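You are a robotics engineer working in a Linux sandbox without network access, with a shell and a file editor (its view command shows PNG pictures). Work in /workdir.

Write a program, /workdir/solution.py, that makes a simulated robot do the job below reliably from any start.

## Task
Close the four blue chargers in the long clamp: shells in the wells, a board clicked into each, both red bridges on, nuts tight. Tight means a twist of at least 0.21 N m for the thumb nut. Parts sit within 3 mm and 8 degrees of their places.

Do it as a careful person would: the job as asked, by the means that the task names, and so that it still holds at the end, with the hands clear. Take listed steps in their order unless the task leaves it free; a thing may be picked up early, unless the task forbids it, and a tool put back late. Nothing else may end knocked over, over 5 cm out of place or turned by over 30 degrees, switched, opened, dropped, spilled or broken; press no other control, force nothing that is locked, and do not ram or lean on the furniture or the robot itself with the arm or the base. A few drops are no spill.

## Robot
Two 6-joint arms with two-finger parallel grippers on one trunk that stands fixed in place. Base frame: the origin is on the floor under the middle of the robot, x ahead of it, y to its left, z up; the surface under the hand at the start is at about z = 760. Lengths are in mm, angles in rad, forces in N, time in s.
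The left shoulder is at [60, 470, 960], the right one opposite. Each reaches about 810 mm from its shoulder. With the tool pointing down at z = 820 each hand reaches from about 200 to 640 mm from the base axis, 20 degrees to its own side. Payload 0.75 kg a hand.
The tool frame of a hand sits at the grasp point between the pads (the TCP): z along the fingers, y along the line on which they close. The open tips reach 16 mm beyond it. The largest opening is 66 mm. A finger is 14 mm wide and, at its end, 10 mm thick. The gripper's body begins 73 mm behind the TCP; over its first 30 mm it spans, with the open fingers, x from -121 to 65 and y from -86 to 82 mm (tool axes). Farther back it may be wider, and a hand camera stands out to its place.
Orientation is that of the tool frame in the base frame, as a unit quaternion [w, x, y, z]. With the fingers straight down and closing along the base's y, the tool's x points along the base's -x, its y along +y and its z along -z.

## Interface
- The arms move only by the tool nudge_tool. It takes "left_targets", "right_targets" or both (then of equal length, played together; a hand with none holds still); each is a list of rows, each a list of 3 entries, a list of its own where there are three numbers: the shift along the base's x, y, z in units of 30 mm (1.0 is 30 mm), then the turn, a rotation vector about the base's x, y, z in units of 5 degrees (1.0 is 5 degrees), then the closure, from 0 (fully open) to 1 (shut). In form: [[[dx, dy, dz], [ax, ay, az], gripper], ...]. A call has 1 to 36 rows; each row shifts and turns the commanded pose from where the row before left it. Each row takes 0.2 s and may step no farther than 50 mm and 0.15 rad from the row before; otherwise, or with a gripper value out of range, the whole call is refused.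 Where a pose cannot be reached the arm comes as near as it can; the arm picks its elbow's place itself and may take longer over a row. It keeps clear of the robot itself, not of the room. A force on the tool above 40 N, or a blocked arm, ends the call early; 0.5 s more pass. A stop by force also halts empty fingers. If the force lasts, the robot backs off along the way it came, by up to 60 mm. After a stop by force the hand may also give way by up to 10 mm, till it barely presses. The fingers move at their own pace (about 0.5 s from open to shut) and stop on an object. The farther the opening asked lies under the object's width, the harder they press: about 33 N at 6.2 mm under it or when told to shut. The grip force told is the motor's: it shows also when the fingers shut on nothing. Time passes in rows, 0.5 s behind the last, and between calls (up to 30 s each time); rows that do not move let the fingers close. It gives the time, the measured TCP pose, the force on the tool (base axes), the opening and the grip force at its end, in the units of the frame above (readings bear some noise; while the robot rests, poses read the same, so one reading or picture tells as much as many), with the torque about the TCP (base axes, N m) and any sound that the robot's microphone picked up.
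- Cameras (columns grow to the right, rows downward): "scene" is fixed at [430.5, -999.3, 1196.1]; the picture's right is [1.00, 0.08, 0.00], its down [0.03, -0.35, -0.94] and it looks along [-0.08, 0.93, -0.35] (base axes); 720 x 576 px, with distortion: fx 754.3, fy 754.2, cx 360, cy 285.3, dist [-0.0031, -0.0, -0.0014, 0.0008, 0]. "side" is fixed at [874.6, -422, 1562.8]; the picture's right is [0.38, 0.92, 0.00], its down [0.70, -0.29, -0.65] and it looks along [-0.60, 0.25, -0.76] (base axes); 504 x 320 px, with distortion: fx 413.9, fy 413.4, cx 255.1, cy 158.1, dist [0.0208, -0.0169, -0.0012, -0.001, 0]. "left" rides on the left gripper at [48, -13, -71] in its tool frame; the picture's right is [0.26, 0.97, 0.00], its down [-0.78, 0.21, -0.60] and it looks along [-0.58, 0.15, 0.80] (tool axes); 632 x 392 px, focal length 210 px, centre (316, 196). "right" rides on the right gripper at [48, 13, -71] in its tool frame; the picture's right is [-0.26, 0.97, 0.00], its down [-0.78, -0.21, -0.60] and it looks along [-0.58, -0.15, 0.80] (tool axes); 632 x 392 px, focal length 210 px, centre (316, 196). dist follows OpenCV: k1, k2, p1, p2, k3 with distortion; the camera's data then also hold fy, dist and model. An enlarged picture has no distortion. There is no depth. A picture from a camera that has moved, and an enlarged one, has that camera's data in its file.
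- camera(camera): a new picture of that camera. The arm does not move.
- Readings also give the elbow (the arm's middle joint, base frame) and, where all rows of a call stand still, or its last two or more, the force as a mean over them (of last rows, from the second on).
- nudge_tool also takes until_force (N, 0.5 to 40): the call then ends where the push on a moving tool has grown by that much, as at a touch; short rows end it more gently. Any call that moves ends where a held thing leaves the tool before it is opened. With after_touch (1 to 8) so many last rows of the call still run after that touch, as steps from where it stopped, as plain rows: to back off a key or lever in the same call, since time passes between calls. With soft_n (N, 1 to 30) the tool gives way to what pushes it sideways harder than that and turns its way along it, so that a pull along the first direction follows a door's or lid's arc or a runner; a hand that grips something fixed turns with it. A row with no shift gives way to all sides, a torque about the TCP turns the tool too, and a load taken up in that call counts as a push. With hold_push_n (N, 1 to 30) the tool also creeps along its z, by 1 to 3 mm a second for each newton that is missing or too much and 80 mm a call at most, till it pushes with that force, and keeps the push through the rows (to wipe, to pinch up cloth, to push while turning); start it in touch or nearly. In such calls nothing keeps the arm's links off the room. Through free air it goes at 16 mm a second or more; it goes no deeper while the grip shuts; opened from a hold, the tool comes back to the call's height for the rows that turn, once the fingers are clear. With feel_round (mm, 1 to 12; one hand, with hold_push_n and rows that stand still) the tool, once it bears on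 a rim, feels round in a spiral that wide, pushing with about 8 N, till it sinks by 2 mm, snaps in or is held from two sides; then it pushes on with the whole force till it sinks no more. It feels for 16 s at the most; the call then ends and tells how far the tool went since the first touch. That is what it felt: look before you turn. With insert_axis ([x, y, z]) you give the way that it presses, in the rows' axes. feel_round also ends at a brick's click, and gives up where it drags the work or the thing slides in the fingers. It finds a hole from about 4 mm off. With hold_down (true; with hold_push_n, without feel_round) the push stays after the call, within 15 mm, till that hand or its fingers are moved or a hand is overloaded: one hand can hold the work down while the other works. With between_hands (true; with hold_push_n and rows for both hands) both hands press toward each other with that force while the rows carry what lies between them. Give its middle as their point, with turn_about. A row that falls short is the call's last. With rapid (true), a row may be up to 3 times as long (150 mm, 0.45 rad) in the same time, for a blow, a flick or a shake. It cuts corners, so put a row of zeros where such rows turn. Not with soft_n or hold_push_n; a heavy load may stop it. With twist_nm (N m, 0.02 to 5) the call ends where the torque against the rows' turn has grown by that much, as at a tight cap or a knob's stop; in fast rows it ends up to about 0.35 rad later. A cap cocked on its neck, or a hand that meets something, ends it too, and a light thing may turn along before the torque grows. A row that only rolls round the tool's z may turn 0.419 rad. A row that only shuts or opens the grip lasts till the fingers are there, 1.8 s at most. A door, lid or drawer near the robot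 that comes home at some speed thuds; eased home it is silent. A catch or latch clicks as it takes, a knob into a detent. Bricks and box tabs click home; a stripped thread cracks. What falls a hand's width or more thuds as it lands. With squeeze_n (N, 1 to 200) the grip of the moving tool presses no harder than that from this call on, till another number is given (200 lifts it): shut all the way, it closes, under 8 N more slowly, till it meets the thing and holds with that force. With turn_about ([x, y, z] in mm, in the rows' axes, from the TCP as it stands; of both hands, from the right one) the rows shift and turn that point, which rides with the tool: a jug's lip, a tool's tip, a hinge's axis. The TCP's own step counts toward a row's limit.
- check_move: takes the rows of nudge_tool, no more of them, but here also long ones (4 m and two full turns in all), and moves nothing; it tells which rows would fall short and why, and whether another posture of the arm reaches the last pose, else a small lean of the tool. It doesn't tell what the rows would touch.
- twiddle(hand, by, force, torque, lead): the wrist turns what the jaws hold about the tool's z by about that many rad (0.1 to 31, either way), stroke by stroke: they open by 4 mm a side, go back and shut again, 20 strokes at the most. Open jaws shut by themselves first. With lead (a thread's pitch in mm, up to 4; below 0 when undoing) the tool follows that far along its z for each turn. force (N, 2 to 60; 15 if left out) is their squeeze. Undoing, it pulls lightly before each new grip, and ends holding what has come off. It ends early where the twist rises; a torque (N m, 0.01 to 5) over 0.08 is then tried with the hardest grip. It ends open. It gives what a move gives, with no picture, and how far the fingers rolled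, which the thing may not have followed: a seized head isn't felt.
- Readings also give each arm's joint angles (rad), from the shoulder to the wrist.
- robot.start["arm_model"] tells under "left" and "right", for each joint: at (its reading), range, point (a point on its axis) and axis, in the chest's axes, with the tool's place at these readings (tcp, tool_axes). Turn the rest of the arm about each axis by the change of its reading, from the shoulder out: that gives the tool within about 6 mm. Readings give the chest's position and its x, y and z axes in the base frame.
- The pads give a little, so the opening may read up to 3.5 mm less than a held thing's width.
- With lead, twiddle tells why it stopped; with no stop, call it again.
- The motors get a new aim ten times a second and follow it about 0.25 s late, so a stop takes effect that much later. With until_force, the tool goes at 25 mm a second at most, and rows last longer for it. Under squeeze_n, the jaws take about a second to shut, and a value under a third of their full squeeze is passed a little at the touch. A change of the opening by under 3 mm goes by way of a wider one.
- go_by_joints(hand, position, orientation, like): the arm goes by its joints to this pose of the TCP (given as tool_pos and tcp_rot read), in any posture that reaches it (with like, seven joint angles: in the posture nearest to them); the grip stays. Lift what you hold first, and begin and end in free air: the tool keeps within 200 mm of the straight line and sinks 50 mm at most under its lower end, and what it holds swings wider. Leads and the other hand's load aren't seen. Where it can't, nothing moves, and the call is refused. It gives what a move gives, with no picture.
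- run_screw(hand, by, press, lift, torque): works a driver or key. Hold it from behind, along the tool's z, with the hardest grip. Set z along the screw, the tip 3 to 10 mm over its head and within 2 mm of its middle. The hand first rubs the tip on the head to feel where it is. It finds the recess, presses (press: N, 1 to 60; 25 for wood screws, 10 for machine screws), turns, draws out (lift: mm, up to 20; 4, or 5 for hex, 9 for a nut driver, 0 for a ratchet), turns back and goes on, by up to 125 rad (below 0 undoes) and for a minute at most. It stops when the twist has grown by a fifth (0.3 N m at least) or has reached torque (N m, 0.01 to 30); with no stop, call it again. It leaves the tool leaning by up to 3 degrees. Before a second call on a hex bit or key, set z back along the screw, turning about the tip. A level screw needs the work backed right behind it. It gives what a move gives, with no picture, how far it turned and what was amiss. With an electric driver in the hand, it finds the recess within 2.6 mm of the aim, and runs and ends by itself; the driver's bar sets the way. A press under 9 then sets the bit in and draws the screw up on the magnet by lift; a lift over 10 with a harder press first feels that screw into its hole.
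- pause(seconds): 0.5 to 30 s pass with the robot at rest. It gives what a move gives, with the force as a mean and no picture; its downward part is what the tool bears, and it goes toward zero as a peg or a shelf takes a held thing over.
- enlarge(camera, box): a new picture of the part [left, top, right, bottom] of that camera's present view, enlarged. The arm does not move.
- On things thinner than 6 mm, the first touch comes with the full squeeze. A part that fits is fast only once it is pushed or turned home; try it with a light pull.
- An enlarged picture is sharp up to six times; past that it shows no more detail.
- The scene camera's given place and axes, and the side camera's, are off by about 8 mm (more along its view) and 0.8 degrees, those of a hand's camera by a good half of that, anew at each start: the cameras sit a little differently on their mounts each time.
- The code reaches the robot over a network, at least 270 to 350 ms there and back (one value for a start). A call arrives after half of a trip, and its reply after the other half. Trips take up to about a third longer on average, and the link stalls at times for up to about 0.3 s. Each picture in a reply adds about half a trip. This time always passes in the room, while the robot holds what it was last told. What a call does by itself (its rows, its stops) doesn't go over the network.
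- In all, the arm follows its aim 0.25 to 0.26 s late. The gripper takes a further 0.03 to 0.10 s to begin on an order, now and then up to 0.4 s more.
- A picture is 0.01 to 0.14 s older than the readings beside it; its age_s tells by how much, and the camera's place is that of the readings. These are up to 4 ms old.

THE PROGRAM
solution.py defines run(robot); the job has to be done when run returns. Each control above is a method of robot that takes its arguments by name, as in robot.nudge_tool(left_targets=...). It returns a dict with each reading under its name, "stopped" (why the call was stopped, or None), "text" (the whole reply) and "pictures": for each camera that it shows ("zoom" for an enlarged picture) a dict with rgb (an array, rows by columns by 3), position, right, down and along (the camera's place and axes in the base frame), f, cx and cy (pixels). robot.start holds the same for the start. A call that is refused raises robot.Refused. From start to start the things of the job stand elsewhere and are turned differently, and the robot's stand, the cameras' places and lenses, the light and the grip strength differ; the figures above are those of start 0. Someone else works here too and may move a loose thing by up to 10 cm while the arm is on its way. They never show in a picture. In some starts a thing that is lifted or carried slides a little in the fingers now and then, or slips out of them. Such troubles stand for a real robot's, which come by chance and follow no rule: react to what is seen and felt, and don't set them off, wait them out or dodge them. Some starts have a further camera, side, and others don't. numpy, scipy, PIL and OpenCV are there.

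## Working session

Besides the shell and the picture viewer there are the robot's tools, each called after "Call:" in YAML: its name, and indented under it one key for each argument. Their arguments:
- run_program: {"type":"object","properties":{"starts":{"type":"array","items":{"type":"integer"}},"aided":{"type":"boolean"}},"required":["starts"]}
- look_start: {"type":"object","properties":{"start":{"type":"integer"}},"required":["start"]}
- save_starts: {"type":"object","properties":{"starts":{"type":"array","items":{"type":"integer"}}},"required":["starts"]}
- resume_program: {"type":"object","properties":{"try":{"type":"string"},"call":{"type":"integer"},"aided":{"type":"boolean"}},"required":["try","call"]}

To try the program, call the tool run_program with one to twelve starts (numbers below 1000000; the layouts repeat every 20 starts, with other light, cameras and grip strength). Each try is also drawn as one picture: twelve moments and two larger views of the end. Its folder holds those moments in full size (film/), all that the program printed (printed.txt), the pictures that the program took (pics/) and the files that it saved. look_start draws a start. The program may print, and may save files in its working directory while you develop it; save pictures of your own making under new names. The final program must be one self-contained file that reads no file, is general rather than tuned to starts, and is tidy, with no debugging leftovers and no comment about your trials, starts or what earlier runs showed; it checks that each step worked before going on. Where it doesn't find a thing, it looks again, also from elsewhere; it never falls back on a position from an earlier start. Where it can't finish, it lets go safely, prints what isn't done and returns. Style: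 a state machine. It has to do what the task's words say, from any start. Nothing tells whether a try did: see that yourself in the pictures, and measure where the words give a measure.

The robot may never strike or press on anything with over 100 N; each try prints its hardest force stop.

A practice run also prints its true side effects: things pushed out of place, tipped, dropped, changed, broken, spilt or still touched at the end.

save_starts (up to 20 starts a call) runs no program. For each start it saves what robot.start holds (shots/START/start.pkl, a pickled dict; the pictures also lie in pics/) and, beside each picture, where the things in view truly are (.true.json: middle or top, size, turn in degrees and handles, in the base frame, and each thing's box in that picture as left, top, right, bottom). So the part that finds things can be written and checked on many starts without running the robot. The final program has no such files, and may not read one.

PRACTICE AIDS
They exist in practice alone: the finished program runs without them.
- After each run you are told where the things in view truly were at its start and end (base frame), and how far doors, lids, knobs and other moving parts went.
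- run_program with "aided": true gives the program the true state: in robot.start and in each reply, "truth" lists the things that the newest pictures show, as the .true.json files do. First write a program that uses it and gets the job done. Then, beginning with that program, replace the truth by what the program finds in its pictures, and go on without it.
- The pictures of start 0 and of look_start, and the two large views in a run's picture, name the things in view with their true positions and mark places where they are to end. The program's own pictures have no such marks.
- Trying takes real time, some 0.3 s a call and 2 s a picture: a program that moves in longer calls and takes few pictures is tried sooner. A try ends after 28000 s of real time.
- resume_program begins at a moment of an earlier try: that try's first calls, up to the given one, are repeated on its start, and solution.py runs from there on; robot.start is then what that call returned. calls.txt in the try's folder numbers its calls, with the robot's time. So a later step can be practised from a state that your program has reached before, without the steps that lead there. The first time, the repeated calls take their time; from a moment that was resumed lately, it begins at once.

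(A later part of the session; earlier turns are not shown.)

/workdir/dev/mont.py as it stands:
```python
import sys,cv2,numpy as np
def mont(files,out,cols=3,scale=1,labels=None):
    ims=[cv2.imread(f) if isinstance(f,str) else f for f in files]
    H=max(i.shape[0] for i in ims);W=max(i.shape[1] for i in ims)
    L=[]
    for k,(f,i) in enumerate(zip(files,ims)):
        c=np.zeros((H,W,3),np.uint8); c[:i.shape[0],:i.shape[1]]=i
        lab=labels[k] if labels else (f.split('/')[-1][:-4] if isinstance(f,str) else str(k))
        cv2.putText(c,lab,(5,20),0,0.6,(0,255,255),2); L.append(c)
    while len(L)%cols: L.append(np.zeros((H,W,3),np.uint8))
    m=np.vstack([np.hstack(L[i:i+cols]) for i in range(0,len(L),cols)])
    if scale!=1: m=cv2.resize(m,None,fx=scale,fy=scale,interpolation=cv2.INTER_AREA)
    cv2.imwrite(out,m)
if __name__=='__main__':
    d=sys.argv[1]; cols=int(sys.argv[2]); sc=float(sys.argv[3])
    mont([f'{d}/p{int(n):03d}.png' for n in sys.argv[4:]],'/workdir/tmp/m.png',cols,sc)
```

```bash
cd /workdir; cat dev/x10.py; cat dev/harness.py; cat dev/trace.py; cat dev/ck.py
```

```text
# practice drops: parts are dropped over the mat and must be found and righted again
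_sv=Job.survey; _drops=[]; _rng=np.random.default_rng(); MOST_TROUBLES=30
def survey(job):
    r=_sv(job); job.open_seats[:]=[NUT_SEATS[1]]; return r
Job.survey=survey
_bring=Job.bring; _ch=Job.choose
def _tilts(job,name,at):
    T=[t for t in job.link.latest.get('truth',[]) if name in t['name']]
    return min(((round(norm(np.subtract(t['centre'][:2],at))),t['tilt'],t['centre'],t['yaw']) for t in T),default=None)
def choose(job):
    if getattr(job,'only',None) is not None:   # forget the other part of the kind, but keep it as an obstacle
        for p in job.bench.parts:
            if p.carrier is None and p.kind in (NUT,BRIDGE) and any(norm(p.local[:2,3]-o)<25 for o in job.only) and p not in job.bench.fitted: job.bench.fitted.append(p)
    return _ch(job)
def bring(job,*a):
    h=job.hand; kind=job.plan.part.kind
    if job.plan.seat not in JOB: return _bring(job)
    if getattr(job,'only',None) is None: job.only=[p.local[:2,3] for p in job.bench.parts if p.carrier is None and p.kind is kind]
    if _drops: _drops[-1]+='ok'
    if len(_drops) in (5,) and kind is NUT:
        job.open_seats[:]=[BRIDGE_SEATS[1]]; job.only=None
    if len(_drops)>=9: raise _End
    x,y=job.planner.bare_spots(BRIDGE,300,-300)[_rng.integers(6)]
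    job.travel(vantage(x,y,900,0,heading(h.pose@DOWN)))
    b=np.degrees(np.arctan2(y+470,x-60))
    goal=shift(x,y,_rng.uniform(885,900))@(turn(z=b+90)@turn(y=-_rng.uniform(60,85)) if kind is NUT else turn(z=b)@turn(x=_rng.uniform(55,75)))@DOWN
    h.sweep(shift(z=20)@goal); h.sweep(goal); h.set_opening(45); h.load=None
    job.travel(vantage(x,y,905,0,0)); job.hand.picture(); t=_tilts(job,kind.name,(x,y)); print('DROP',kind.name,t)
    _drops.append(f'{kind.name[0]}{t and t[1]}'); job.troubles=0
    raise Trouble('dropped for practice')
bring.__name__='bring'; Job.bring=bring; Job.choose=choose
_main=main
def main(robot):
    try: _main(robot)
    finally: _print(*_drops)


# ---- development harness
import pickle as _pickle, time as _time, os as _os
np.set_printoptions(precision=2, suppress=True, linewidth=200)
_OFF = globals().get('_OFF', 0)
class _End(BaseException): pass
class _Spy:
    """Logs every call; with REPLAY=(run folder, calls) first answers from that run's log."""
    def __init__(s, robot, replay):
        s._r = robot; s.Refused = robot.Refused; s.log = []; s.n = 0; s.old = []; s.start = robot.start
        if replay:
            s.dir = '/workdir/runs/' + replay[0]; s.old = _pickle.load(open(s.dir + '/log.pkl', 'rb'))[:replay[1] + 1]
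            s.start = s._fill(s.old[0][2])
        s.log.append(('start', {}, s._strip(s.start)))
    def _fill(s, r):
        return {**r, 'pictures': {c: {**p, 'rgb': cv2.imread(s.dir + '/' + p['file'])[:, :, ::-1]} for c, p in r['pictures'].items()}}
    def _strip(s, r):
        out = {k: v for k, v in r.items() if k != 'pictures'}; out['pictures'] = {}
        for c, p in r.get('pictures', {}).items():
            s.n += 1; f = f'p{s.n:03d}.png'
            if not _OFF: cv2.imwrite(f, np.ascontiguousarray(p['rgb'][:, :, ::-1]))
            out['pictures'][c] = {**{k: v for k, v in p.items() if k != 'rgb'}, 'file': f}
            p['file'] = f
        return out
    @property
    def live(s): return len(s.log) >= len(s.old)
    def __getattr__(s, name):
        def f(**k):
            if not s.live:
                was, k, r = s.old[len(s.log)]; assert was == name, (len(s.log), was, name); r = s._fill(r)
            elif _OFF: raise _End
            else: r = getattr(s._r, name)(**k)
            s.log.append((name, k, s._strip(r))); return r
        return f
_print = print
def print(*a, **k):
    if _OFF: return _print(*a, **k)
    if not SPY.live: return
    with open('trace.txt', 'a') as f: _print(f'[{len(SPY.log) - 1}]', *a, file=f)
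    if str(a[0]).startswith(('Not', 'Done')): _print(f'[{len(SPY.log) - 1}]', ' '.join(map(str, a))[:110])
_run = globals().get('run')
def run(robot):
    global SPY
    SPY = spy = _Spy(robot, globals().get('REPLAY')); t0 = _time.time()
    try: (globals().get('main') or _run)(spy)
    except _End: pass
    finally:
        if not _OFF: _pickle.dump(spy.log, open('log.pkl', 'wb'))
        _print('real time', round(_time.time() - t0), 'calls', len(spy.log) - 1, 'pics', spy.n)


# ---- development tracing and checkpoints
import io as _io, sys as _sys, types as _types
_CONST = {f'{n}{i}': o for n in ('JOB', 'RESTS') for i, o in enumerate(globals()[n])}
_CONST.update({k.name: k for k in (CLAMP, TRAY, SHELL, BOARD, BRIDGE, NUT, UPTURNED_NUT, EDGEWISE_NUT, EDGEWISE_BRIDGE)})
def _dump(job):
    ids = {id(o): n for n, o in _CONST.items()}; ids[id(job.link.robot)] = 'robot'
    class P(_pickle.Pickler):
        def persistent_id(s, o):
            if isinstance(o, type) and globals().get(o.__name__) is o and o.__module__ == Job.__module__: return 'class:' + o.__name__
            return ids.get(id(o))
    keep = job.link.latest; job.link.latest = None; f = _io.BytesIO(); P(f).dump(job.__dict__); job.link.latest = keep; return f.getvalue()
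def _restore(job, data):
    class U(_pickle.Unpickler):
        def persistent_load(s, n): return job.link.robot if n == 'robot' else globals()[n[6:]] if n.startswith('class:') else _CONST[n]
    d = U(_io.BytesIO(data)).load(); job.__dict__.update(pops=0, silent_presses=0); job.__dict__.update(d); job.bench.__dict__.setdefault('sought', [BRIDGE, NUT])
def _v(v, d=1): return '(' + ' '.join(f'{x:.{d}f}' for x in v) + ')'
VERBOSE = globals().get('VERBOSE', 1); _steps = []; POINTS = {}
def _wrap(cls, name, after=None, before=None):
    f = getattr(cls, name)
    def g(s, *a, **k):
        b = before(s, *a, **k) if before else None
        r = f(s, *a, **k)
        if after: after(s, r, b, *a, **k)
        return r
    g.__name__ = name; setattr(cls, name, g)
def _lower_before(h, goal, point, mouth, **k): _steps.clear(); h._g = (goal, point, mouth)
def _lower_after(h, r, b, goal, point, mouth, **k):
    h._g = None; print(f'   lower n{len(_steps)} met={r}', *_steps[-(12 if VERBOSE > 1 else 7):])
def _steer_after(h, r, b, *a):
    if getattr(h, '_g', None):
        e = -gap(h.pose @ h._g[1], h._g[0]); _steps.append(f'[{e[0]:.1f} {e[1]:.1f} z{e[2]:.1f} F{h.force[2]:.0f}{" " + str(h.link.latest["heard"]) if h.link.latest.get("heard") else ""}]')
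_wrap(Arm, 'lower', _lower_after, _lower_before); _wrap(Arm, 'steer', _steer_after)
def _show_fit(s, r, b, model, pose, *a, **k): s.last = r if not any(model is k.hole for k in (BOARD, NUT, UPTURNED_NUT)) or not hasattr(s, 'last') else s.last
_wrap(Shot, 'fit', _show_fit)
_wrap(Bench, 'confirm', lambda s, r, b, shot, part, *a, **k: print(f'   confirm p{SPY.n} {part.kind.name} {r} s{shot.last.support:.2f}/{shot.last.count} moved', _v(as_vector(invert(b) @ s.pose(part))), 'at', _v(part.local[:3, 3]), 'notray' * (TRAY not in s.atlas.known)), lambda s, shot, part, *a, **k: s.pose(part))
_wrap(Bench, 'confirm_load', lambda s, r, b, shot: print(f'   load p{SPY.n} {r} s{shot.last.support:.2f}/{shot.last.count} slid', _v(as_vector(invert(b) @ shot.hand.load.local)), f'w{shot.hand.opening}', 'notray' * (TRAY not in s.atlas.known)), lambda s, shot: shot.hand.load.local)
def _state(name):
    f = getattr(Job, name)
    def g(job, *a):
        if not a: POINTS[len(SPY.log) - 1, name] = _dump(job)
        if name in globals().get('STOP', ()) and SPY.moved: raise _End
        SPY.moved = True
        if name == 'approach':
            p = job.plan; print(f'== {len(JOB) - len(job.open_seats)} {p.part.kind.name} {p.hand.name} cost {p.cost:.0f} tilt {lean_of(p.grip @ DOWN):.0f} along {p.grip[1, 3]:.0f} from', _v(job.bench.pose(p.part)[:3, 3], 0), 'to', p.seat.carrier and p.seat.carrier.name, _v(p.seat.local[:3, 3], 0))
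        elif VERBOSE > 1 or name in ('search', 'divert', 'straddle', 'turn_over', 'reclick', 'give_up', 'finish'): print(' >', name)
        return f(job, *a)
    g.__name__ = name; setattr(Job, name, g)
for _n in 'choose search look_below approach grasp bring divert insert release turn_over click thread straddle screw tighten reclick verify give_up finish'.split():
    if hasattr(Job, _n): _state(_n)
def _call_after(s, r, b, control, **k):
    if control == 'twiddle': print('   twiddle', k['by'], {x: r.get(x) for x in ('fingers rolled', 'strokes', 'stopped', 'heard', 'right_width', 't')})
    elif r.get('heard') and r['heard'] != 'snap': print('   heard', r['heard'])
_wrap(Link, 'call', _call_after)
def _roll_after(h, r, b, angle, *a, **k): _rolls.append(f'{h.twist*100:.0f}' if abs(angle+STROKE)>.01 else '|')
_rolls = []; _wrap(Arm, 'roll', _roll_after)
def _rolls_out(job, r, b):
    if r.__name__ != 'screw': print('   rolls', job.strokes, *_rolls[-45:], f'twist {job.twist:.3f}', 'grip', max(r.get('right_finger_force', 0) for _, _, r in SPY.log[-12:])); _rolls.clear()
for _n in ('screw', 'tighten'): _wrap(Job, _n, _rolls_out)
_wrap(Bench, 'follow', lambda s, r, b, shot, f: r or print(f'   missed p{SPY.n} {f.name} s{shot.last.support:.2f}/{shot.last.count}'))
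def main(robot):
    SPY.moved = False
    try:
        if 'RESUME' not in globals(): return Job(robot).run()
        folder, call, name = RESUME; old = _pickle.load(open(f'/workdir/runs/{folder}/log.pkl', 'rb')); points = _pickle.load(open(f'/workdir/runs/{folder}/points.pkl', 'rb'))
        POINTS.update({k: v for k, v in points.items() if k[0] < call})
        SPY.log = old[:call + 1]; SPY.n = sum(len(r['pictures']) for _, _, r in SPY.log)
        job = Job.__new__(Job); job.link = Link(robot); _restore(job, points[call, name])
        job.link.latest = [r for _, _, r in SPY.log if 'right_tool_pos' in r][-1]
        job.survey = getattr(job, globals().get('ENTER', name)); _d = _dump
        def first(): del job.survey; return getattr(job, globals().get('ENTER', name))
        job.survey = first; job.run()
    finally:
        if not _OFF: _pickle.dump(POINTS, open('points.pkl', 'wb'))
_bp = by_prongs
def by_prongs(shot, pose):
    r = _bp(shot, pose)
    if r is not pose: print('   zoom', _v(as_vector(invert(pose) @ r)))
    return r
"""offline access to a run's checkpoints"""
import sys,glob,pickle
sys.path.insert(0,'/workdir/dev')
from mont import mont
_OFF=1
exec(''.join(open(f).read() for f in sorted(glob.glob('/workdir/src/*.py'))+['/workdir/dev/trace.py','/workdir/dev/harness.py']))
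class _S: n=0; log=[0]; live=True; moved=False
SPY=_S()
from lib import draw, truth, plot
class Run:
    def __init__(s,name):
        s.dir='/workdir/runs/'+name; s.log=pickle.load(open(s.dir+'/log.pkl','rb')); s.points=pickle.load(open(s.dir+'/points.pkl','rb'))
        s.pics={int(p['file'][1:-4]):(i,c) for i,(n,k,r) in enumerate(s.log) for c,p in r['pictures'].items()}
    def pic(s,n):
        i,c=s.pics[n]; p=dict(s.log[i][2]['pictures'][c]); p['rgb']=cv2.imread(f"{s.dir}/{p['file']}")[:,:,::-1]; return p
    def job(s,call,latest=None):
        key=max((k for k in s.points if k[0]<=call),key=lambda k:(k[0],k[1]!="choose"))
        class R: Refused=Exception; start=s.log[0][2]
        job=Job.__new__(Job); job.link=Link(R()); _restore(job,s.points[key]); job.key=key; job.bench.__dict__.setdefault('spots',[])
        job.link.latest=[r for _,_,r in s.log[:(latest or call)+1] if 'right_tool_pos' in r][-1]; return job
    def shot(s,n,observe=True):
        i,c=s.pics[n]; job=s.job(i-1,i); c=s.log[i][1].get('camera',c); hand=getattr(job,c); shot=hand.develop(s.pic(n))
        observe and job.bench.observe(shot)
        return job,shot
def ortho(shot,pose,half,k=12):
    xs,ys=np.arange(-half[0],half[0],1/k),np.arange(-half[1],half[1],1/k)
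    P=lattice(xs,ys,[0]).reshape(len(xs),len(ys),3); px=shot.project(carry(pose,P)).astype(np.float32)
    im=cv2.remap(shot.rgb,px,None,cv2.INTER_CUBIC); return np.ascontiguousarray(np.clip(im,0,255).astype(np.uint8)[:,:,::-1])
from scipy.optimize import least_squares
def sizefit(shot,P,make,half,blocks=(),reach=2.5):
    x=np.r_[0,0,0,half]
    for it in range(3):
        pose=lambda x:P@shift(x[0],x[1])@turn(z=x[2])
        m=make(half); base=placed(pose(x),rescale(m,half,x[3:])); ok=shot.sees(base[:,:3])&in_sight(base[:,:3],shot.eye,blocks)
        if ok.mean()<.7: return None
        found,across,trust=shot.measure(base[ok],reach)
        res=lambda x:((shot.project(placed(pose(x),rescale(m,half,x[3:]))[ok,:3])-found)*across).sum(1)*trust
        x=least_squares(res,x,loss='soft_l1',f_scale=.4).x
    return np.r_[x,np.sqrt(np.mean(res(x)**2))]
def rescale(m,h0,h1):
    m=m.copy(); m[:,:2]*=np.array(h1)/h0; return m
```

```bash
cd /workdir; for r in runs/038_*; do echo "== $r"; ls $r | tr '\n' ' '; echo; grep -n -i "trouble" $r/trace.txt | head -30; done
```

```text
== runs/038_start220
calls.txt film film.png log.pkl p001.png p002.png p003.png p004.png p005.png p006.png p007.png p008.png p009.png p010.png p011.png p012.png p013.png p014.png p015.png p016.png p017.png p018.png p019.png p020.png p021.png p022.png p023.png p024.png p025.png p026.png p027.png p028.png p029.png p030.png p031.png p032.png p033.png p034.png p035.png p036.png p037.png p038.png p039.png p040.png p041.png p042.png p043.png p044.png p045.png p046.png p047.png p048.png p049.png p050.png p051.png p052.png p053.png p054.png p055.png p056.png p057.png p058.png p059.png p060.png p061.png p062.png p063.png p064.png p065.png p066.png p067.png p068.png p069.png p070.png p071.png p072.png p073.png p074.png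 p075.png p076.png p077.png p078.png p079.png p080.png p081.png p082.png p083.png p084.png p085.png p086.png p087.png p088.png p089.png p090.png pics points.pkl printed.txt solution.py trace.txt 
6:[29] Trouble: dropped for practice.
16:[98] Trouble: the edgewise nut had to be righted.
22:[126] Trouble: dropped for practice.
28:[154] Trouble: dropped for practice.
33:[175] Trouble: the right arm was stopped: stopped in row 14 (right hand): the held thing left the tool; the commanded pose is now the measured one.
34:[175] Trouble: the edgewise nut has slipped out of the fingers.
40:[203] Trouble: dropped for practice.
45:[216] Trouble: the nut is not where it was.
48:[223] Trouble: the nut lies upside down.
60:[295] Trouble: the upturned nut had to be righted.
66:[322] Trouble: dropped for practice.
68:[331] Trouble: the nut lies upside down.
77:[374] Trouble: the right arm was stopped: stopped in row 1 (right hand): the force on the tool passed its limit at 43 N (the readings are from after the stop); the commanded pose is now the measured one.
79:[383] Trouble: the nut lies upside down.
91:[464] Trouble: the upturned nut had to be righted.
97:[490] Trouble: dropped for practice.
101:[511] Trouble: the fingers sank too far down the bridge.
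106:[537] Trouble: dropped for practice.
112:[564] Trouble: dropped for practice.
118:[593] Trouble: dropped for practice.
== runs/038_start222
calls.txt film film.png log.pkl p001.png p002.png p003.png p004.png p005.png p006.png p007.png p008.png p009.png p010.png p011.png p012.png p013.png p014.png p015.png p016.png p017.png p018.png p019.png p020.png p021.png p022.png p023.png p024.png p025.png p026.png p027.png p028.png p029.png p030.png p031.png p032.png p033.png p034.png p035.png p036.png p037.png p038.png p039.png p040.png p041.png p042.png p043.png p044.png p045.png p046.png p047.png p048.png p049.png p050.png p051.png p052.png p053.png p054.png p055.png p056.png p057.png p058.png p059.png p060.png p061.png p062.png p063.png p064.png p065.png p066.png p067.png p068.png p069.png p070.png p071.png p072.png p073.png p074.png p075.png pics points.pkl printed.txt solution.py trace.txt 
6:[31] Trouble: dropped for practice.
16:[90] Trouble: the edgewise nut had to be righted.
22:[119] Trouble: dropped for practice.
24:[128] Trouble: the nut lies upside down.
36:[206] Trouble: the upturned nut had to be righted.
42:[233] Trouble: dropped for practice.
48:[260] Trouble: dropped for practice.
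54:[288] Trouble: dropped for practice.
56:[297] Trouble: the nut lies upside down.
68:[375] Trouble: the upturned nut had to be righted.
74:[404] Trouble: dropped for practice.
80:[430] Trouble: dropped for practice.
86:[460] Trouble: dropped for practice.
92:[486] Trouble: dropped for practice.
== runs/038_start227
calls.txt film film.png log.pkl p001.png p002.png p003.png p004.png p005.png p006.png p007.png p008.png p009.png p010.png p011.png p012.png p013.png p014.png p015.png p016.png p017.png p018.png p019.png p020.png p021.png p022.png p023.png p024.png p025.png p026.png p027.png p028.png p029.png p030.png p031.png p032.png p033.png p034.png p035.png p036.png p037.png p038.png p039.png p040.png p041.png p042.png p043.png p044.png p045.png p046.png p047.png p048.png p049.png p050.png p051.png p052.png p053.png p054.png p055.png p056.png p057.png p058.png p059.png p060.png p061.png p062.png p063.png p064.png p065.png p066.png p067.png p068.png p069.png p070.png p071.png p072.png p073.png p074.png p075.png p076.png p077.png p078.png p079.png p080.png p081.png p082.png p083.png p084.png p085.png p086.png p087.png p088.png p089.png p090.png p091.png p092.png p093.png p094.png p095.png p096.png p097.png p098.png p099.png p100.png p101.png p102.png p103.png p104.png p105.png p106.png p107.png p108.png p109.png p110.png p111.png p112.png p113.png p114.png p115.png p116.png p117.png p118.png p119.png p120.png p121.png p122.png p123.png p124.png p125.png p126.png p127.png p128.png p129.png p130.png p131.png p132.png p133.png p134.png p135.png p136.png p137.png p138.png p139.png p140.png p141.png p142.png p143.png p144.png p145.png p146.png p147.png p148.png p149.png p150.png p151.png p152.png p153.png p154.png p155.png p156.png p157.png p158.png p159.png pics points.pkl printed.txt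 solution.py trace.txt 
5:[16] Trouble: the nut is not where it was.
11:[38] Trouble: dropped for practice.
13:[47] Trouble: the nut lies upside down.
25:[125] Trouble: the upturned nut had to be righted.
31:[153] Trouble: dropped for practice.
33:[162] Trouble: the nut lies upside down.
42:[199] Trouble: the right arm was stopped: stopped in row 1 (right hand): the force on the tool passed its limit at 40 N (the readings are from after the stop); the commanded pose is now the measured one.
44:[208] Trouble: the nut lies upside down.
56:[275] Trouble: the upturned nut had to be righted.
62:[302] Trouble: dropped for practice.
67:[315] Trouble: the edgewise nut is not where it was.
70:[332] Trouble: the left arm was stopped: stopped in row 16 (left hand): the force on the tool passed its limit at 42 N (the readings are from after the stop); the commanded pose is now the measured one.
72:[340] Trouble: the left arm was stopped: stopped in row 19 (left hand): the force on the tool passed its limit at 40 N (the readings are from after the stop); the commanded pose is now the measured one.
79:[354] Trouble: the edgewise nut is not where it was.
85:[368] Trouble: the edgewise nut is not where it was.
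91:[379] Trouble: the edgewise nut is not where it was.
94:[390] Trouble: the left arm was stopped: stopped in row 31 (left hand): the force on the tool passed its limit at 50 N (the readings are from after the stop); the commanded pose is now the measured one.
96:[392] Trouble: the left arm was stopped: stopped in row 4 (left hand): the force on the tool passed its limit at 40 N (the readings are from after the stop); the commanded pose is now the measured one.
98:[397] Trouble: the left arm was stopped: stopped in row 5 (left hand): the force on the tool passed its limit at 40 N (the readings are from after the stop); the commanded pose is now the measured one.
100:[402] Trouble: the left arm was stopped: stopped in row 5 (left hand): the force on the tool passed its limit at 40 N (the readings are from after the stop); the commanded pose is now the measured one.
106:[409] Trouble: the nut is not where it was.
111:[428] Trouble: the fingers closed to 0 mm on the edgewise nut.
117:[447] Trouble: the edgewise nut is not where it was.
122:[454] Trouble: the edgewise nut is not where it was.
131:[467] Trouble: the edgewise nut is not where it was.
136:[474] Trouble: the edgewise nut is not where it was.
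145:[486] Trouble: the edgewise nut is not where it was.
152:[505] Trouble: the fingers met something over the edgewise nut.
158:[522] Trouble: the edgewise nut is not where it was.
164:[531] Trouble: the nut is not where it was.
== runs/038_start233
calls.txt film film.png log.pkl p001.png p002.png p003.png p004.png p005.png p006.png p007.png p008.png p009.png p010.png p011.png p012.png p013.png p014.png p015.png p016.png p017.png p018.png p019.png p020.png p021.png p022.png p023.png p024.png p025.png p026.png p027.png p028.png p029.png p030.png p031.png p032.png p033.png p034.png p035.png p036.png p037.png p038.png p039.png p040.png p041.png p042.png p043.png p044.png p045.png p046.png p047.png p048.png p049.png p050.png p051.png p052.png p053.png p054.png p055.png p056.png p057.png p058.png p059.png p060.png p061.png p062.png p063.png p064.png p065.png p066.png p067.png p068.png p069.png p070.png p071.png p072.png p073.png p074.png pics points.pkl printed.txt solution.py trace.txt 
6:[31] Trouble: dropped for practice.
8:[40] Trouble: the nut lies upside down.
20:[115] Trouble: the upturned nut had to be righted.
25:[141] Trouble: dropped for practice.
31:[166] Trouble: dropped for practice.
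33:[175] Trouble: the nut lies upside down.
45:[251] Trouble: the upturned nut had to be righted.
51:[276] Trouble: dropped for practice.
61:[331] Trouble: the edgewise nut had to be righted.
67:[356] Trouble: dropped for practice.
73:[382] Trouble: dropped for practice.
79:[408] Trouble: dropped for practice.
85:[432] Trouble: dropped for practice.
91:[460] Trouble: dropped for practice.
== runs/038_start236
calls.txt film film.png log.pkl p001.png p002.png p003.png p004.png p005.png p006.png p007.png p008.png p009.png p010.png p011.png p012.png p013.png p014.png p015.png p016.png p017.png p018.png p019.png p020.png p021.png p022.png p023.png p024.png p025.png p026.png p027.png p028.png p029.png p030.png p031.png p032.png p033.png p034.png p035.png p036.png p037.png p038.png p039.png p040.png p041.png p042.png p043.png p044.png p045.png p046.png p047.png p048.png p049.png p050.png p051.png p052.png p053.png p054.png p055.png p056.png p057.png p058.png p059.png p060.png p061.png p062.png p063.png p064.png p065.png p066.png p067.png p068.png p069.png p070.png p071.png p072.png p073.png p074.png p075.png p076.png p077.png p078.png p079.png p080.png p081.png p082.png p083.png p084.png p085.png p086.png p087.png p088.png p089.png p090.png p091.png p092.png p093.png p094.png p095.png p096.png p097.png p098.png pics points.pkl printed.txt solution.py trace.txt 
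6:[31] Trouble: dropped for practice.
11:[44] Trouble: the nut is not where it was.
16:[64] Trouble: dropped for practice.
27:[124] Trouble: the edgewise nut had to be righted.
33:[152] Trouble: dropped for practice.
43:[211] Trouble: the edgewise nut had to be righted.
49:[236] Trouble: dropped for practice.
51:[245] Trouble: the nut lies upside down.
60:[281] Trouble: the right arm was stopped: stopped in row 1 (right hand): the force on the tool passed its limit at 40 N (the readings are from after the stop); the commanded pose is now the measured one.
62:[290] Trouble: the nut lies upside down.
74:[358] Trouble: the upturned nut had to be righted.
80:[384] Trouble: dropped for practice.
82:[393] Trouble: the nut lies upside down.
91:[433] Trouble: the right arm was stopped: stopped in row 1 (right hand): the force on the tool passed its limit at 52 N (the readings are from after the stop); the commanded pose is now the measured one.
93:[442] Trouble: the nut lies upside down.
105:[518] Trouble: the upturned nut had to be righted.
111:[545] Trouble: dropped for practice.
116:[573] Trouble: dropped for practice.
122:[600] Trouble: dropped for practice.
127:[628] Trouble: dropped for practice.
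== runs/038_start237
calls.txt film film.png log.pkl p001.png p002.png p003.png p004.png p005.png p006.png p007.png p008.png p009.png p010.png p011.png p012.png p013.png p014.png p015.png p016.png p017.png p018.png p019.png p020.png p021.png p022.png p023.png p024.png p025.png p026.png p027.png p028.png p029.png p030.png p031.png p032.png p033.png p034.png p035.png p036.png p037.png p038.png p039.png p040.png p041.png p042.png p043.png p044.png p045.png p046.png p047.png p048.png p049.png p050.png p051.png p052.png p053.png p054.png p055.png p056.png p057.png p058.png p059.png p060.png p061.png p062.png p063.png p064.png p065.png p066.png p067.png pics points.pkl printed.txt solution.py trace.txt 
6:[28] Trouble: dropped for practice.
12:[55] Trouble: dropped for practice.
18:[81] Trouble: dropped for practice.
24:[109] Trouble: dropped for practice.
26:[118] Trouble: the nut lies upside down.
38:[193] Trouble: the upturned nut had to be righted.
44:[220] Trouble: dropped for practice.
50:[247] Trouble: dropped for practice.
57:[273] Trouble: dropped for practice.
62:[301] Trouble: dropped for practice.
72:[355] Trouble: the edgewise bridge had to be righted.
78:[382] Trouble: dropped for practice.
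```

```bash
cd /workdir; sed -n 56,170p runs/038_start227/trace.txt | cut -c1-220; echo; sed -n 80,106p runs/038_start236/trace.txt | cut -c1-250
```

```text
[275] Trouble: the upturned nut had to be righted.
[282] == 11 nut right cost 0 tilt 0 along 0 from (311 -293 776) to clamp (0 -65 59)
[284]    confirm p43 nut True s1.00/52 moved (-0.2 -0.1 -0.2 -0.5 0.3 -0.0) at (310.7 -292.9 775.8) 
[292]    lower n8 met=False [-0.4 -1.3 z20.2 F4] [-0.4 -1.5 z13.2 F3] [-0.3 0.1 z10.3 F3] [-0.4 -0.3 z7.2 F3] [-0.8 -0.3 z5.0 F4] [-0.7 -0.5 z1.5 F4] [-1.8 -1.1 z-0.5 F4]
[300]    heard thud, thud
[302] DROP nut (310, 180, [-32.0, -228.0, 54.0], 120.0)
[302] Trouble: dropped for practice.
[309] == 11 edgewise nut right cost 1 tilt 0 along 0 from (247 -631 774) to None (310 -300 774)
[311]    confirm p48 edgewise nut False s0.12/31 moved (0.0 0.0 0.0 -0.0 0.0 -0.0) at (247.4 -631.5 774.0) 
[313]    confirm p49 edgewise nut False s0.27/42 moved (0.0 0.0 0.0 -0.0 0.0 -0.0) at (247.4 -631.5 774.0) 
[315]    confirm p50 edgewise nut False s0.26/42 moved (0.0 0.0 0.0 -0.0 0.0 -0.0) at (247.4 -631.5 774.0) 
[315] Trouble: the edgewise nut is not where it was.
[318]  > search
[331] == 11 edgewise nut left cost 1 tilt 0 along 0 from (563 332 774) to None (310 300 774)
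[332] Trouble: the left arm was stopped: stopped in row 16 (left hand): the force on the tool passed its limit at 42 N (the readings are from after the stop); the commanded pose is now the measured one.
[339] == 11 edgewise nut left cost 14 tilt 8 along -2 from (643 340 774) to None (310 300 774)
[340] Trouble: the left arm was stopped: stopped in row 19 (left hand): the force on the tool passed its limit at 40 N (the readings are from after the stop); the commanded pose is now the measured one.
[347] == 11 edgewise nut left cost 1 tilt 0 along 0 from (571 219 774) to None (310 300 774)
[350]    missed p63 clamp s0.50/86
[350]    confirm p63 edgewise nut False s0.45/42 moved (0.0 0.0 0.0 0.0 0.0 -0.0) at (571.2 219.4 774.1) 
[352]    missed p64 clamp s0.58/97
[352]    confirm p64 edgewise nut False s0.45/42 moved (0.0 0.0 0.0 0.0 0.0 -0.0) at (571.2 219.4 774.1) 
[354]    confirm p65 edgewise nut False s0.47/42 moved (0.0 0.0 0.0 0.0 0.0 -0.0) at (571.2 219.4 774.1) 
[354] Trouble: the edgewise nut is not where it was.
[358]  > search
[362] == 11 edgewise nut left cost 0 tilt 0 along 0 from (567 297 774) to None (290 300 774)
[364]    confirm p68 edgewise nut False s0.30/42 moved (-0.0 0.0 -0.0 -0.0 0.0 0.0) at (566.7 297.4 773.9) 
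[366]    confirm p69 edgewise nut False s0.28/37 moved (-0.0 0.0 -0.0 -0.0 0.0 0.0) at (566.7 297.4 773.9) 
[368]    confirm p70 edgewise nut False s0.25/42 moved (-0.0 0.0 -0.0 -0.0 0.0 0.0) at (566.7 297.4 773.9) 
[368] Trouble: the edgewise nut is not where it was.
[371]  > search
[373] == 11 edgewise nut left cost 1 tilt 0 along 0 from (462 451 774) to None (370 300 774)
[375]    confirm p72 edgewise nut False s0.14/42 moved (0.0 0.0 0.0 -0.0 0.0 0.0) at (461.7 451.1 774.0) 
[377]    confirm p73 edgewise nut False s0.15/42 moved (0.0 0.0 0.0 -0.0 0.0 0.0) at (461.7 451.1 774.0) 
[379]    confirm p74 edgewise nut False s0.27/34 moved (0.0 0.0 0.0 -0.0 0.0 0.0) at (461.7 451.1 774.0) 
[379] Trouble: the edgewise nut is not where it was.
[383]  > search
[389] == 11 nut left cost 41 tilt 24 along -3 from (639 155 776) to None (290 -80 776)
[390] Trouble: the left arm was stopped: stopped in row 31 (left hand): the force on the tool passed its limit at 50 N (the readings are from after the stop); the commanded pose is now the measured one.
[391] == 11 nut left cost 41 tilt 24 along -3 from (639 155 776) to None (290 -80 776)
[392] Trouble: the left arm was stopped: stopped in row 4 (left hand): the force on the tool passed its limit at 40 N (the readings are from after the stop); the commanded pose is now the measured one.
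[396] == 11 nut left cost 41 tilt 24 along -3 from (639 155 776) to None (290 -80 776)
[397] Trouble: the left arm was stopped: stopped in row 5 (left hand): the force on the tool passed its limit at 40 N (the readings are from after the stop); the commanded pose is now the measured one.
[401] == 11 nut left cost 41 tilt 24 along -3 from (639 155 776) to None (290 -80 776)
[402] Trouble: the left arm was stopped: stopped in row 5 (left hand): the force on the tool passed its limit at 40 N (the readings are from after the stop); the commanded pose is now the measured one.
[403] == 11 nut left cost 41 tilt 24 along -3 from (639 155 776) to None (290 -80 776)
[405]    missed p78 tray s0.45/66
[405]    confirm p78 nut False s0.26/52 moved (0.0 0.0 0.0 0.0 -0.0 0.0) at (639.1 155.0 776.0) notray
[407]    confirm p79 nut False s0.24/52 moved (0.0 0.0 0.0 0.0 -0.0 0.0) at (639.1 155.0 776.0) notray
[409]    confirm p80 nut False s0.26/52 moved (0.0 0.0 0.0 0.0 -0.0 0.0) at (639.1 155.0 776.0) notray
[409] Trouble: the nut is not where it was.
[410]  > search
[416] == 11 edgewise nut left cost 14 tilt 12 along -3 from (553 115 774) to None (290 300 774)
[418]    confirm p84 edgewise nut True s0.61/36 moved (7.3 -2.1 -0.1 0.0 -0.0 -4.2) at (560.0 112.9 774.0) 
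[427]    lower n8 met=False [-1.7 0.4 z7.0 F1] [-1.8 0.3 z4.8 F1] [-0.9 0.3 z3.3 F1] [-0.8 0.3 z2.3 F2] [0.1 0.4 z2.4 F2] [0.9 -0.3 z1.4 F3] [0.8 -0.3 z-0.3 F3]
[428] Trouble: the fingers closed to 0 mm on the edgewise nut.
[435]  > search
[441] == 11 edgewise nut left cost 0 tilt 0 along 0 from (205 438 774) to None (290 300 774)
[443]    confirm p91 edgewise nut False s0.32/42 moved (-0.0 0.0 0.0 -0.0 0.0 -0.0) at (204.8 438.0 773.9) 
[445]    confirm p92 edgewise nut False s0.31/42 moved (-0.0 0.0 0.0 -0.0 0.0 -0.0) at (204.8 438.0 773.9) 
[447]    confirm p93 edgewise nut False s0.24/42 moved (-0.0 0.0 0.0 -0.0 0.0 -0.0) at (204.8 438.0 773.9) 
[447] Trouble: the edgewise nut is not where it was.
[448] == 11 edgewise nut left cost 1 tilt 0 along 0 from (200 476 774) to None (290 300 774)
[450]    confirm p94 edgewise nut False s0.21/42 moved (0.0 0.0 0.0 -0.0 -0.0 -0.0) at (200.2 476.0 774.0) 
[452]    confirm p95 edgewise nut False s0.45/42 moved (0.0 0.0 0.0 -0.0 -0.0 -0.0) at (200.2 476.0 774.0) 
[454]    confirm p96 edgewise nut False s0.40/42 moved (0.0 0.0 0.0 -0.0 -0.0 -0.0) at (200.2 476.0 774.0) 
[454] Trouble: the edgewise nut is not where it was.
[455]  > search
[461]    missed p99 clamp s0.14/92
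[461]    missed p99 tray s0.19/357
[461] == 11 edgewise nut left cost 1 tilt 0 along 0 from (535 279 774) to None (290 300 774)
[463]    missed p100 tray s0.17/208
[463]    confirm p100 edgewise nut False s0.00/0 moved (-0.0 0.0 0.0 0.0 0.0 0.0) at (534.8 278.9 774.0) notray
[465]    confirm p101 edgewise nut False s0.00/0 moved (-0.0 0.0 0.0 0.0 0.0 0.0) at (534.8 278.9 774.0) 
[467]    confirm p102 edgewise nut False s0.00/0 moved (-0.0 0.0 0.0 0.0 0.0 0.0) at (534.8 278.9 774.0) 
[467] Trouble: the edgewise nut is not where it was.
[468] == 11 edgewise nut left cost 1 tilt 0 along 0 from (524 339 774) to None (290 300 774)
[470]    confirm p103 edgewise nut False s0.01/42 moved (0.0 -0.0 0.0 0.0 -0.0 -0.0) at (524.0 338.8 774.0) 
[472]    confirm p104 edgewise nut False s0.00/42 moved (0.0 -0.0 0.0 0.0 -0.0 -0.0) at (524.0 338.8 774.0) 
[474]    confirm p105 edgewise nut False s0.00/42 moved (0.0 -0.0 0.0 0.0 -0.0 -0.0) at (524.0 338.8 774.0) 
[474] Trouble: the edgewise nut is not where it was.
[478]  > search
[480]    missed p106 clamp s0.29/60
[480]    missed p106 tray s0.19/333
[480] == 11 edgewise nut left cost 1 tilt 0 along 0 from (531 285 774) to None (610 400 774)
[482]    missed p107 tray s0.22/286
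[482]    confirm p107 edgewise nut False s0.00/0 moved (0.0 0.0 0.0 0.0 -0.0 -0.0) at (530.9 284.5 774.1) 
[484]    confirm p108 edgewise nut False s0.00/0 moved (0.0 0.0 0.0 0.0 -0.0 -0.0) at (530.9 284.5 774.1) 
[486]    confirm p109 edgewise nut False s0.00/0 moved (0.0 0.0 0.0 0.0 -0.0 -0.0) at (530.9 284.5 774.1) 
[486] Trouble: the edgewise nut is not where it was.
[487]  > search
[492] == 11 edgewise nut left cost 0 tilt 0 along 0 from (578 331 774) to None (290 300 774)
[494]    confirm p112 edgewise nut False s0.46/38 moved (0.0 -0.0 0.0 -0.0 0.0 0.0) at (578.2 331.2 774.0) 
[496]    confirm p113 edgewise nut False s0.47/42 moved (0.0 -0.0 0.0 -0.0 0.0 0.0) at (578.2 331.2 774.0) 
[498]    confirm p114 edgewise nut True s0.75/24 moved (-2.0 1.7 0.0 0.1 -0.0 -2.8) at (576.1 332.9 774.1) 
[505]    lower n6 met=True [-3.3 -0.4 z12.7 F2] [1.0 -0.7 z12.8 F3] [2.2 -0.6 z12.5 F1] [1.8 -0.5 z10.9 F3] [1.8 -0.5 z10.8 F7] [2.2 -0.2 z10.6 F13]
[505] Trouble: the fingers met something over the edgewise nut.
[512]  > search
[516] == 11 edgewise nut left cost 1 tilt 0 along 0 from (378 451 774) to None (310 300 774)
[518]    confirm p120 edgewise nut False s0.26/42 moved (0.0 0.0 0.0 0.0 0.0 0.0) at (377.8 450.7 774.0) 
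[520]    confirm p121 edgewise nut False s0.33/42 moved (0.0 0.0 0.0 0.0 0.0 0.0) at (377.8 450.7 774.0) 
[522]    confirm p122 edgewise nut False s0.31/42 moved (0.0 0.0 0.0 0.0 0.0 0.0) at (377.8 450.7 774.0) 
[522] Trouble: the edgewise nut is not where it was.
[523]  > search
[525] == 11 nut left cost 67 tilt 28 along -3 from (496 -0 776) to None (310 -60 776)
[527]    confirm p124 nut False s0.15/40 moved (0.0 -0.0 0.0 0.0 0.0 -0.0) at (495.9 -0.5 775.9) 
[529]    confirm p125 nut False s0.21/41 moved (0.0 -0.0 0.0 0.0 0.0 -0.0) at (495.9 -0.5 775.9) 
[531]    confirm p126 nut False s0.30/40 moved (0.0 -0.0 0.0 0.0 0.0 -0.0) at (495.9 -0.5 775.9) 
[531] Trouble: the nut is not where it was.
[535] == 11 edgewise nut left cost 0 tilt 0 along 0 from (606 332 774) to None (330 300 774)
[536] Trouble: the left arm was stopped: stopped in row 15 (left hand): the force on the tool passed its limit at 41 N (the readings are from after the stop); the commanded pose is now the measured one.
[543]  > search
[549] == 11 edgewise nut left cost 0 tilt 0 along 0 from (577 330 774) to None (290 300 774)
[551]    confirm p133 edgewise nut False s0.29/42 moved (0.0 0.0 -0.0 0.0 -0.0 -0.0) at (577.4 330.5 774.1) 
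[553]    confirm p134 edgewise nut False s0.39/41 moved (0.0 0.0 -0.0 0.0 -0.0 -0.0) at (577.4 330.5 774.1) 

[384] Trouble: dropped for practice.
[391] == 11 nut right cost 0 tilt 0 along 0 from (310 -481 776) to clamp (0 -65 59)
[393] Trouble: the nut lies upside down.
[393] == 11 upturned nut right cost 0 tilt 0 along 0 from (310 -481 776) to None (310 -300 776)
[395]    confirm p65 upturned nut True s1.00/54 moved (1.4 -0.5 -0.2 -0.5 -1.1 0.0) at (311.5 -481.3 775.6) 
[402]    lower n7 met=False [-2.0 -0.4 z28.4 F4] [-0.9 -0.4 z19.7 F4] [-0.0 -0.2 z14.0 F3] [-0.1 0.3 z8.9 F3] [-0.7 0.1 z7.8 F3] [-1.0 -0.0 z4.0 F3] [-1.4 0.3 z0.6 F3]
[406]    load p66 True s0.86/53 slid (-0.4 0.4 0.3 -0.3 0.0 0.0) w26.4 
[415]    lower n9 met=True [0.1 -0.8 z17.4 F2] [-0.9 -1.2 z14.4 F3] [-1.7 -1.3 z12.8 F2] [-0.4 0.5 z12.9 F2] [0.8 -0.5 z10.7 F2] [0.6 0.1 z10.5 F2] [0.7 0.2 z9.1 F9]
[420]    confirm p67 upturned nut True s1.00/54 moved (0.6 0.6 -1.4 0.1 -0.0 -0.0) at (311.2 -299.4 774.6) 
[420]  > turn_over
[432]    lower n11 met=True [0.0 -1.4 z10.7 F2] [-0.5 -0.9 z10.6 F0] [0.2 1.1 z8.2 F2] [-0.2 0.9 z6.4 F2] [-0.1 0.7 z3.7 F3] [-0.6 0.8 z1.6 F4] [0.2 0.6 z1.5 F24]
[433] Trouble: the right arm was stopped: stopped in row 1 (right hand): the force on the tool passed its limit at 52 N (the readings are from after the stop); the commanded pose is now the measured one.
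[440] == 11 nut right cost 0 tilt 0 along 0 from (311 -297 776) to clamp (0 -65 59)
[442] Trouble: the nut lies upside down.
[442] == 11 upturned nut right cost 0 tilt 0 along 0 from (311 -297 776) to None (310 -300 776)
[444]    confirm p72 upturned nut True s1.00/54 moved (0.6 -0.8 -0.2 1.5 3.5 -0.0) at (311.4 -297.7 775.4) 
[455]    lower n11 met=False [1.6 1.1 z10.2 F2] [-1.1 -0.9 z5.1 F3] [-1.0 -0.7 z5.0 F2] [-1.3 -0.8 z2.8 F3] [0.4 0.8 z2.6 F2] [1.4 1.1 z1.5 F3] [0.1 -0.2 z0.2 F1]
[459]    load p73 True s0.88/54 slid (-0.0 -0.3 0.7 -0.6 -0.0 -0.0) w26.3 
[469]    lower n10 met=True [0.4 -0.1 z14.7 F1] [-0.6 -1.4 z12.1 F2] [-1.2 -0.5 z11.6 F1] [0.1 0.8 z11.1 F1] [-0.5 0.4 z11.1 F0] [-1.1 -0.0 z9.9 F6] [-0.0 0.2 z9.9 F14]
[474]    confirm p74 upturned nut True s1.00/54 moved (-0.2 0.1 -0.8 -0.1 -0.0 0.0) at (309.7 -299.6 775.2) 
[474]  > turn_over
[483]    lower n8 met=True [0.7 0.1 z16.0 F3] [0.4 -0.9 z12.3 F2] [-0.4 0.1 z8.7 F3] [-0.8 0.2 z7.1 F3] [-2.7 -0.3 z2.3 F2] [-0.2 -0.3 z1.7 F7] [0.3 -0.4 z1.5 F19]
[491]    lower n4 met=True [-0.7 1.2 z23.6 F3] [-0.0 1.8 z21.3 F3] [-0.4 0.5 z17.4 F3] [-0.1 0.6 z17.2 F9]
[504]    lower n10 met=False [-0.3 -0.2 z13.6 F2] [-0.7 0.7 z11.1 F2] [-1.1 0.2 z8.5 F3] [-1.8 -0.4 z4.8 F3] [-0.1 -0.1 z1.4 F2] [-0.4 -0.2 z0.9 F3] [1.1 0.1 z-0.3 F2]
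[516]    lower n8 met=True [-1.0 0.6 z20.1 F1] [-0.4 1.4 z17.1 F1] [0.3 0.6 z16.7 F1] [-0.1 -0.2 z14.7 F2] [-0.3 -0.5 z11.7 F2] [1.3 0.7 z9.3 F2] [1.5 0.7 z8.9 F9]
[518] Trouble: the upturned nut had to be righted.
[525] == 11 nut right cost 0 tilt 0 along 0 from (309 -295 776) to clamp (0 -65 59)
```

```bash
cd /workdir; cat dev/s20.py; cat dev/ed.py; cat dev/v1.py; cat dev/mont.py; cat dev/lib.py | head -80; ls dev
```

```text
"""slips: height and how the part landed"""
import glob,pickle,re,sys,numpy as np
tot=0
for d in sorted(glob.glob('runs/0*')):
    try: T=open(d+'/trace.txt').read()
    except: continue
    if 'slipped' not in T and 'left the tool' not in T: continue
    log=pickle.load(open(d+'/log.pkl','rb'))
    for m in re.finditer(r'\[(\d+)\] Trouble: the (\w+) has slipped',T):
        i=int(m.group(1)); k=m.group(2); r=log[i][2]; hand='right' if any('right_targets' in log[j][1] for j in range(i-2,i+1)) else 'left'
        h=re.findall(r'== .*',T[:m.start()])[-1]
        after=[(t['centre'],t['tilt']) for j in range(i,min(i+12,len(log))) for t in log[j][2].get('truth',[]) if k in t['name'] and t['centre'][2]<830]
        st=[str(log[j][2]['stopped'])[:18] for j in range(i-3,i+1) if log[j][2].get('stopped')]
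        print(d[5:],i,k,hand,'tool',r[hand+'_tool_pos'],st,[log[j][2].get('heard') for j in range(i-3,i+2)],sorted(set(map(str,after)))[:3],h[h.index('from'):])
def sub(f,a,b):
    p='/workdir/src/'+f; s=open(p).read(); assert s.count(a)==1,(f,a,s.count(a)); open(p,'w').write(s.replace(a,b))
def between(f,a,b,new):
    p='/workdir/src/'+f; s=open(p).read(); assert s.count(a)==1,(a,s.count(a)); i=s.index(a); j=s.index(b,i); open(p,'w').write(s[:i]+new+s[j:])
G,A,P,S,H,V,B,L,J='10_geometry.py 20_arm.py 30_pictures.py 40_shapes.py 50_hand.py 60_survey.py 70_bench.py 80_plans.py 90_job.py'.split()
import sys; sys.path.insert(0,'/workdir/dev')
from mont import *
ims=[]
run=sys.argv[1]
for n in sys.argv[2:]:
    im=cv2.imread(f'/workdir/runs/{run}/p{int(n):03d}.png')[60:240,220:440]
    ims.append(cv2.resize(im,None,fx=2.3,fy=2.3,interpolation=cv2.INTER_CUBIC))
mont(ims,'/workdir/tmp/m.png',3,labels=sys.argv[2:])
import sys,cv2,numpy as np
def mont(files,out,cols=3,scale=1,labels=None):
    ims=[cv2.imread(f) if isinstance(f,str) else f for f in files]
    H=max(i.shape[0] for i in ims);W=max(i.shape[1] for i in ims)
    L=[]
    for k,(f,i) in enumerate(zip(files,ims)):
        c=np.zeros((H,W,3),np.uint8); c[:i.shape[0],:i.shape[1]]=i
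        lab=labels[k] if labels else (f.split('/')[-1][:-4] if isinstance(f,str) else str(k))
        cv2.putText(c,lab,(5,20),0,0.6,(0,255,255),2); L.append(c)
    while len(L)%cols: L.append(np.zeros((H,W,3),np.uint8))
    m=np.vstack([np.hstack(L[i:i+cols]) for i in range(0,len(L),cols)])
    if scale!=1: m=cv2.resize(m,None,fx=scale,fy=scale,interpolation=cv2.INTER_AREA)
    cv2.imwrite(out,m)
if __name__=='__main__':
    d=sys.argv[1]; cols=int(sys.argv[2]); sc=float(sys.argv[3])
    mont([f'{d}/p{int(n):03d}.png' for n in sys.argv[4:]],'/workdir/tmp/m.png',cols,sc)
import glob,pickle,sys,os
sys.path.insert(0,'/workdir/dev')
from mont import mont
exec(''.join(open(f).read() for f in sorted(glob.glob('/workdir/src/*.py'))))
np.set_printoptions(precision=2,suppress=True,linewidth=200)
def load(run):
    """picture number -> (picture dict with rgb, camera name, latest readings)"""
    run=run if run.startswith('/') else '/workdir/runs/'+run
    log=pickle.load(open(f'{run}/log.pkl','rb')); out={}; last=None
    if isinstance(log[0],dict):
        for e in log:
            if 'file' in e:
                p=dict(e['pic']); p['rgb']=cv2.imread(f"{run}/{e['file']}")[:,:,::-1]; out[int(e['file'][1:-4])]=(p,e.get('cam','right'),e['r'])
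        return out
    for name,k,r in log:
        if 'right_tool_pos' in r: last=r
        for c,p in r['pictures'].items():
            p=dict(p); p['rgb']=cv2.imread(f"{run}/{p['file']}")[:,:,::-1]; p['truth']=r.get('truth')
            out[int(p['file'][1:-4])]=(p,k.get('camera',c),last)
    return out
def toolpose(r,h):
    w,x,y,z=r[h+'_tcp_rot']; return frame(r[h+'_tool_pos'],Rotation.from_quat([x,y,z,w]).as_matrix())
def draw(shot,sets,k=1,box=None,mask=False):
    im=np.ascontiguousarray(np.clip(shot.rgb,0,255).astype(np.uint8)[:,:,::-1])
    if mask: im[shot.free==0,0]=120
    x0=y0=0
    if box is not None:
        x0,y0,x1,y1=[int(v) for v in box]; x0=max(x0,0); y0=max(y0,0); im=im[y0:y1,x0:x1]
    im=cv2.resize(im,None,fx=k,fy=k,interpolation=cv2.INTER_CUBIC)
    for e,col in zip(sets,[(255,0,255),(0,255,255),(0,255,0),(0,128,255)]*9):
        for u in (shot.project(e[:,:3])-[x0,y0]+.5)*k-.5:
            if abs(u).max()<5000: cv2.circle(im,tuple((u*16).round().astype(int)),16,col,-1,cv2.LINE_AA,4)
    return im
def truth(layout):
    th={}
    for f in glob.glob(f'/workdir/shots/{layout%20}/pics/*.true.json'):
        import json
        for t in json.load(open(f))['things']: th[(t['name'],tuple(t['centre']))]=t
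    return list(th.values())
def plot(series,title='',size=(420,330),xl=None,yl=None,lines=False):
    W,H=size; im=np.full((H,W,3),255,np.uint8)
    X=np.concatenate([np.asarray(s[0],float) for s in series]); Y=np.concatenate([np.asarray(s[1],float) for s in series])
    x0,x1=xl or (X.min(),X.max()+1e-9); y0,y1=yl or (Y.min(),Y.max()+1e-9)
    px=lambda x,y:(int(35+(x-x0)/(x1-x0)*(W-45)),int(H-20-(y-y0)/(y1-y0)*(H-40)))
    def ticks(a,b):
        st=10**np.floor(np.log10((b-a)/4)); st*=[k for k in(1,2,5,10) if (b-a)/(st*k)<9][0]; return np.arange(np.ceil(a/st),np.floor(b/st)+1)*st
    for t in ticks(x0,x1): cv2.line(im,px(t,y0),px(t,y1),(220,220,220)); cv2.putText(im,f'{t:g}',(px(t,y0)[0]-10,H-5),0,.35,(0,0,0))
    for t in ticks(y0,y1): cv2.line(im,px(x0,t),px(x1,t),(220,220,220)); cv2.putText(im,f'{t:g}',(2,px(x0,t)[1]+4),0,.35,(0,0,0))
    for (xs,ys),c in zip(series,[(200,0,0),(0,0,220),(0,150,0),(0,140,220),(160,0,160),(0,0,0)]*9):
        p=[px(x,y) for x,y in zip(xs,ys)]
        for a in p: cv2.circle(im,a,2,c,-1)
        if lines: cv2.polylines(im,[np.array(p)],False,c)
    cv2.putText(im,title,(60,14),0,.45,(0,0,0)); return im
b1.py
b2.py
b3.py
b4.py
ba.py
build.sh
ck.py
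common.py
e1.py
e10.py
e10b.py
e11.py
e12.py
e13.py
e2.py
e3.py
e4.py
e5.py
e6.py
e7.py
e7b.py
e8.py
e9.py
ed.py
fine.py
harness.py
kin.py
lib.py
map.py
mk.py
mont.py
off.py
opt.py
replay.py
s1.py
s10.py
s11.py
s12.py
s13.py
s14.py
s15.py
s16.py
s17.py
s18.py
s19.py
s2.py
s20.py
s21.py
s3.py
s4.py
s5.py
s6.py
s7.py
s8.py
s9.py
sub.py
t1.py
t10.py
t11.py
t2.py
t3.py
t4.py
t5.py
t6.py
t7.py
t8.py
t9.py
tools.py
trace.py
v1.py
v10.py
v11.py
v12.py
v13.py
v14.py
v15.py
v16.py
v17.py
v2.py
v3.py
v4.py
v5.py
v6.py
v7.py
v8.py
v9.py
x1.py
x10.py
x2.py
x3.py
x4.py
x5.py
x6.py
x7.py
x8.py
x9.py
xlib.py
z1.py
z2.py
z3.py
z4.py
z5.py
```

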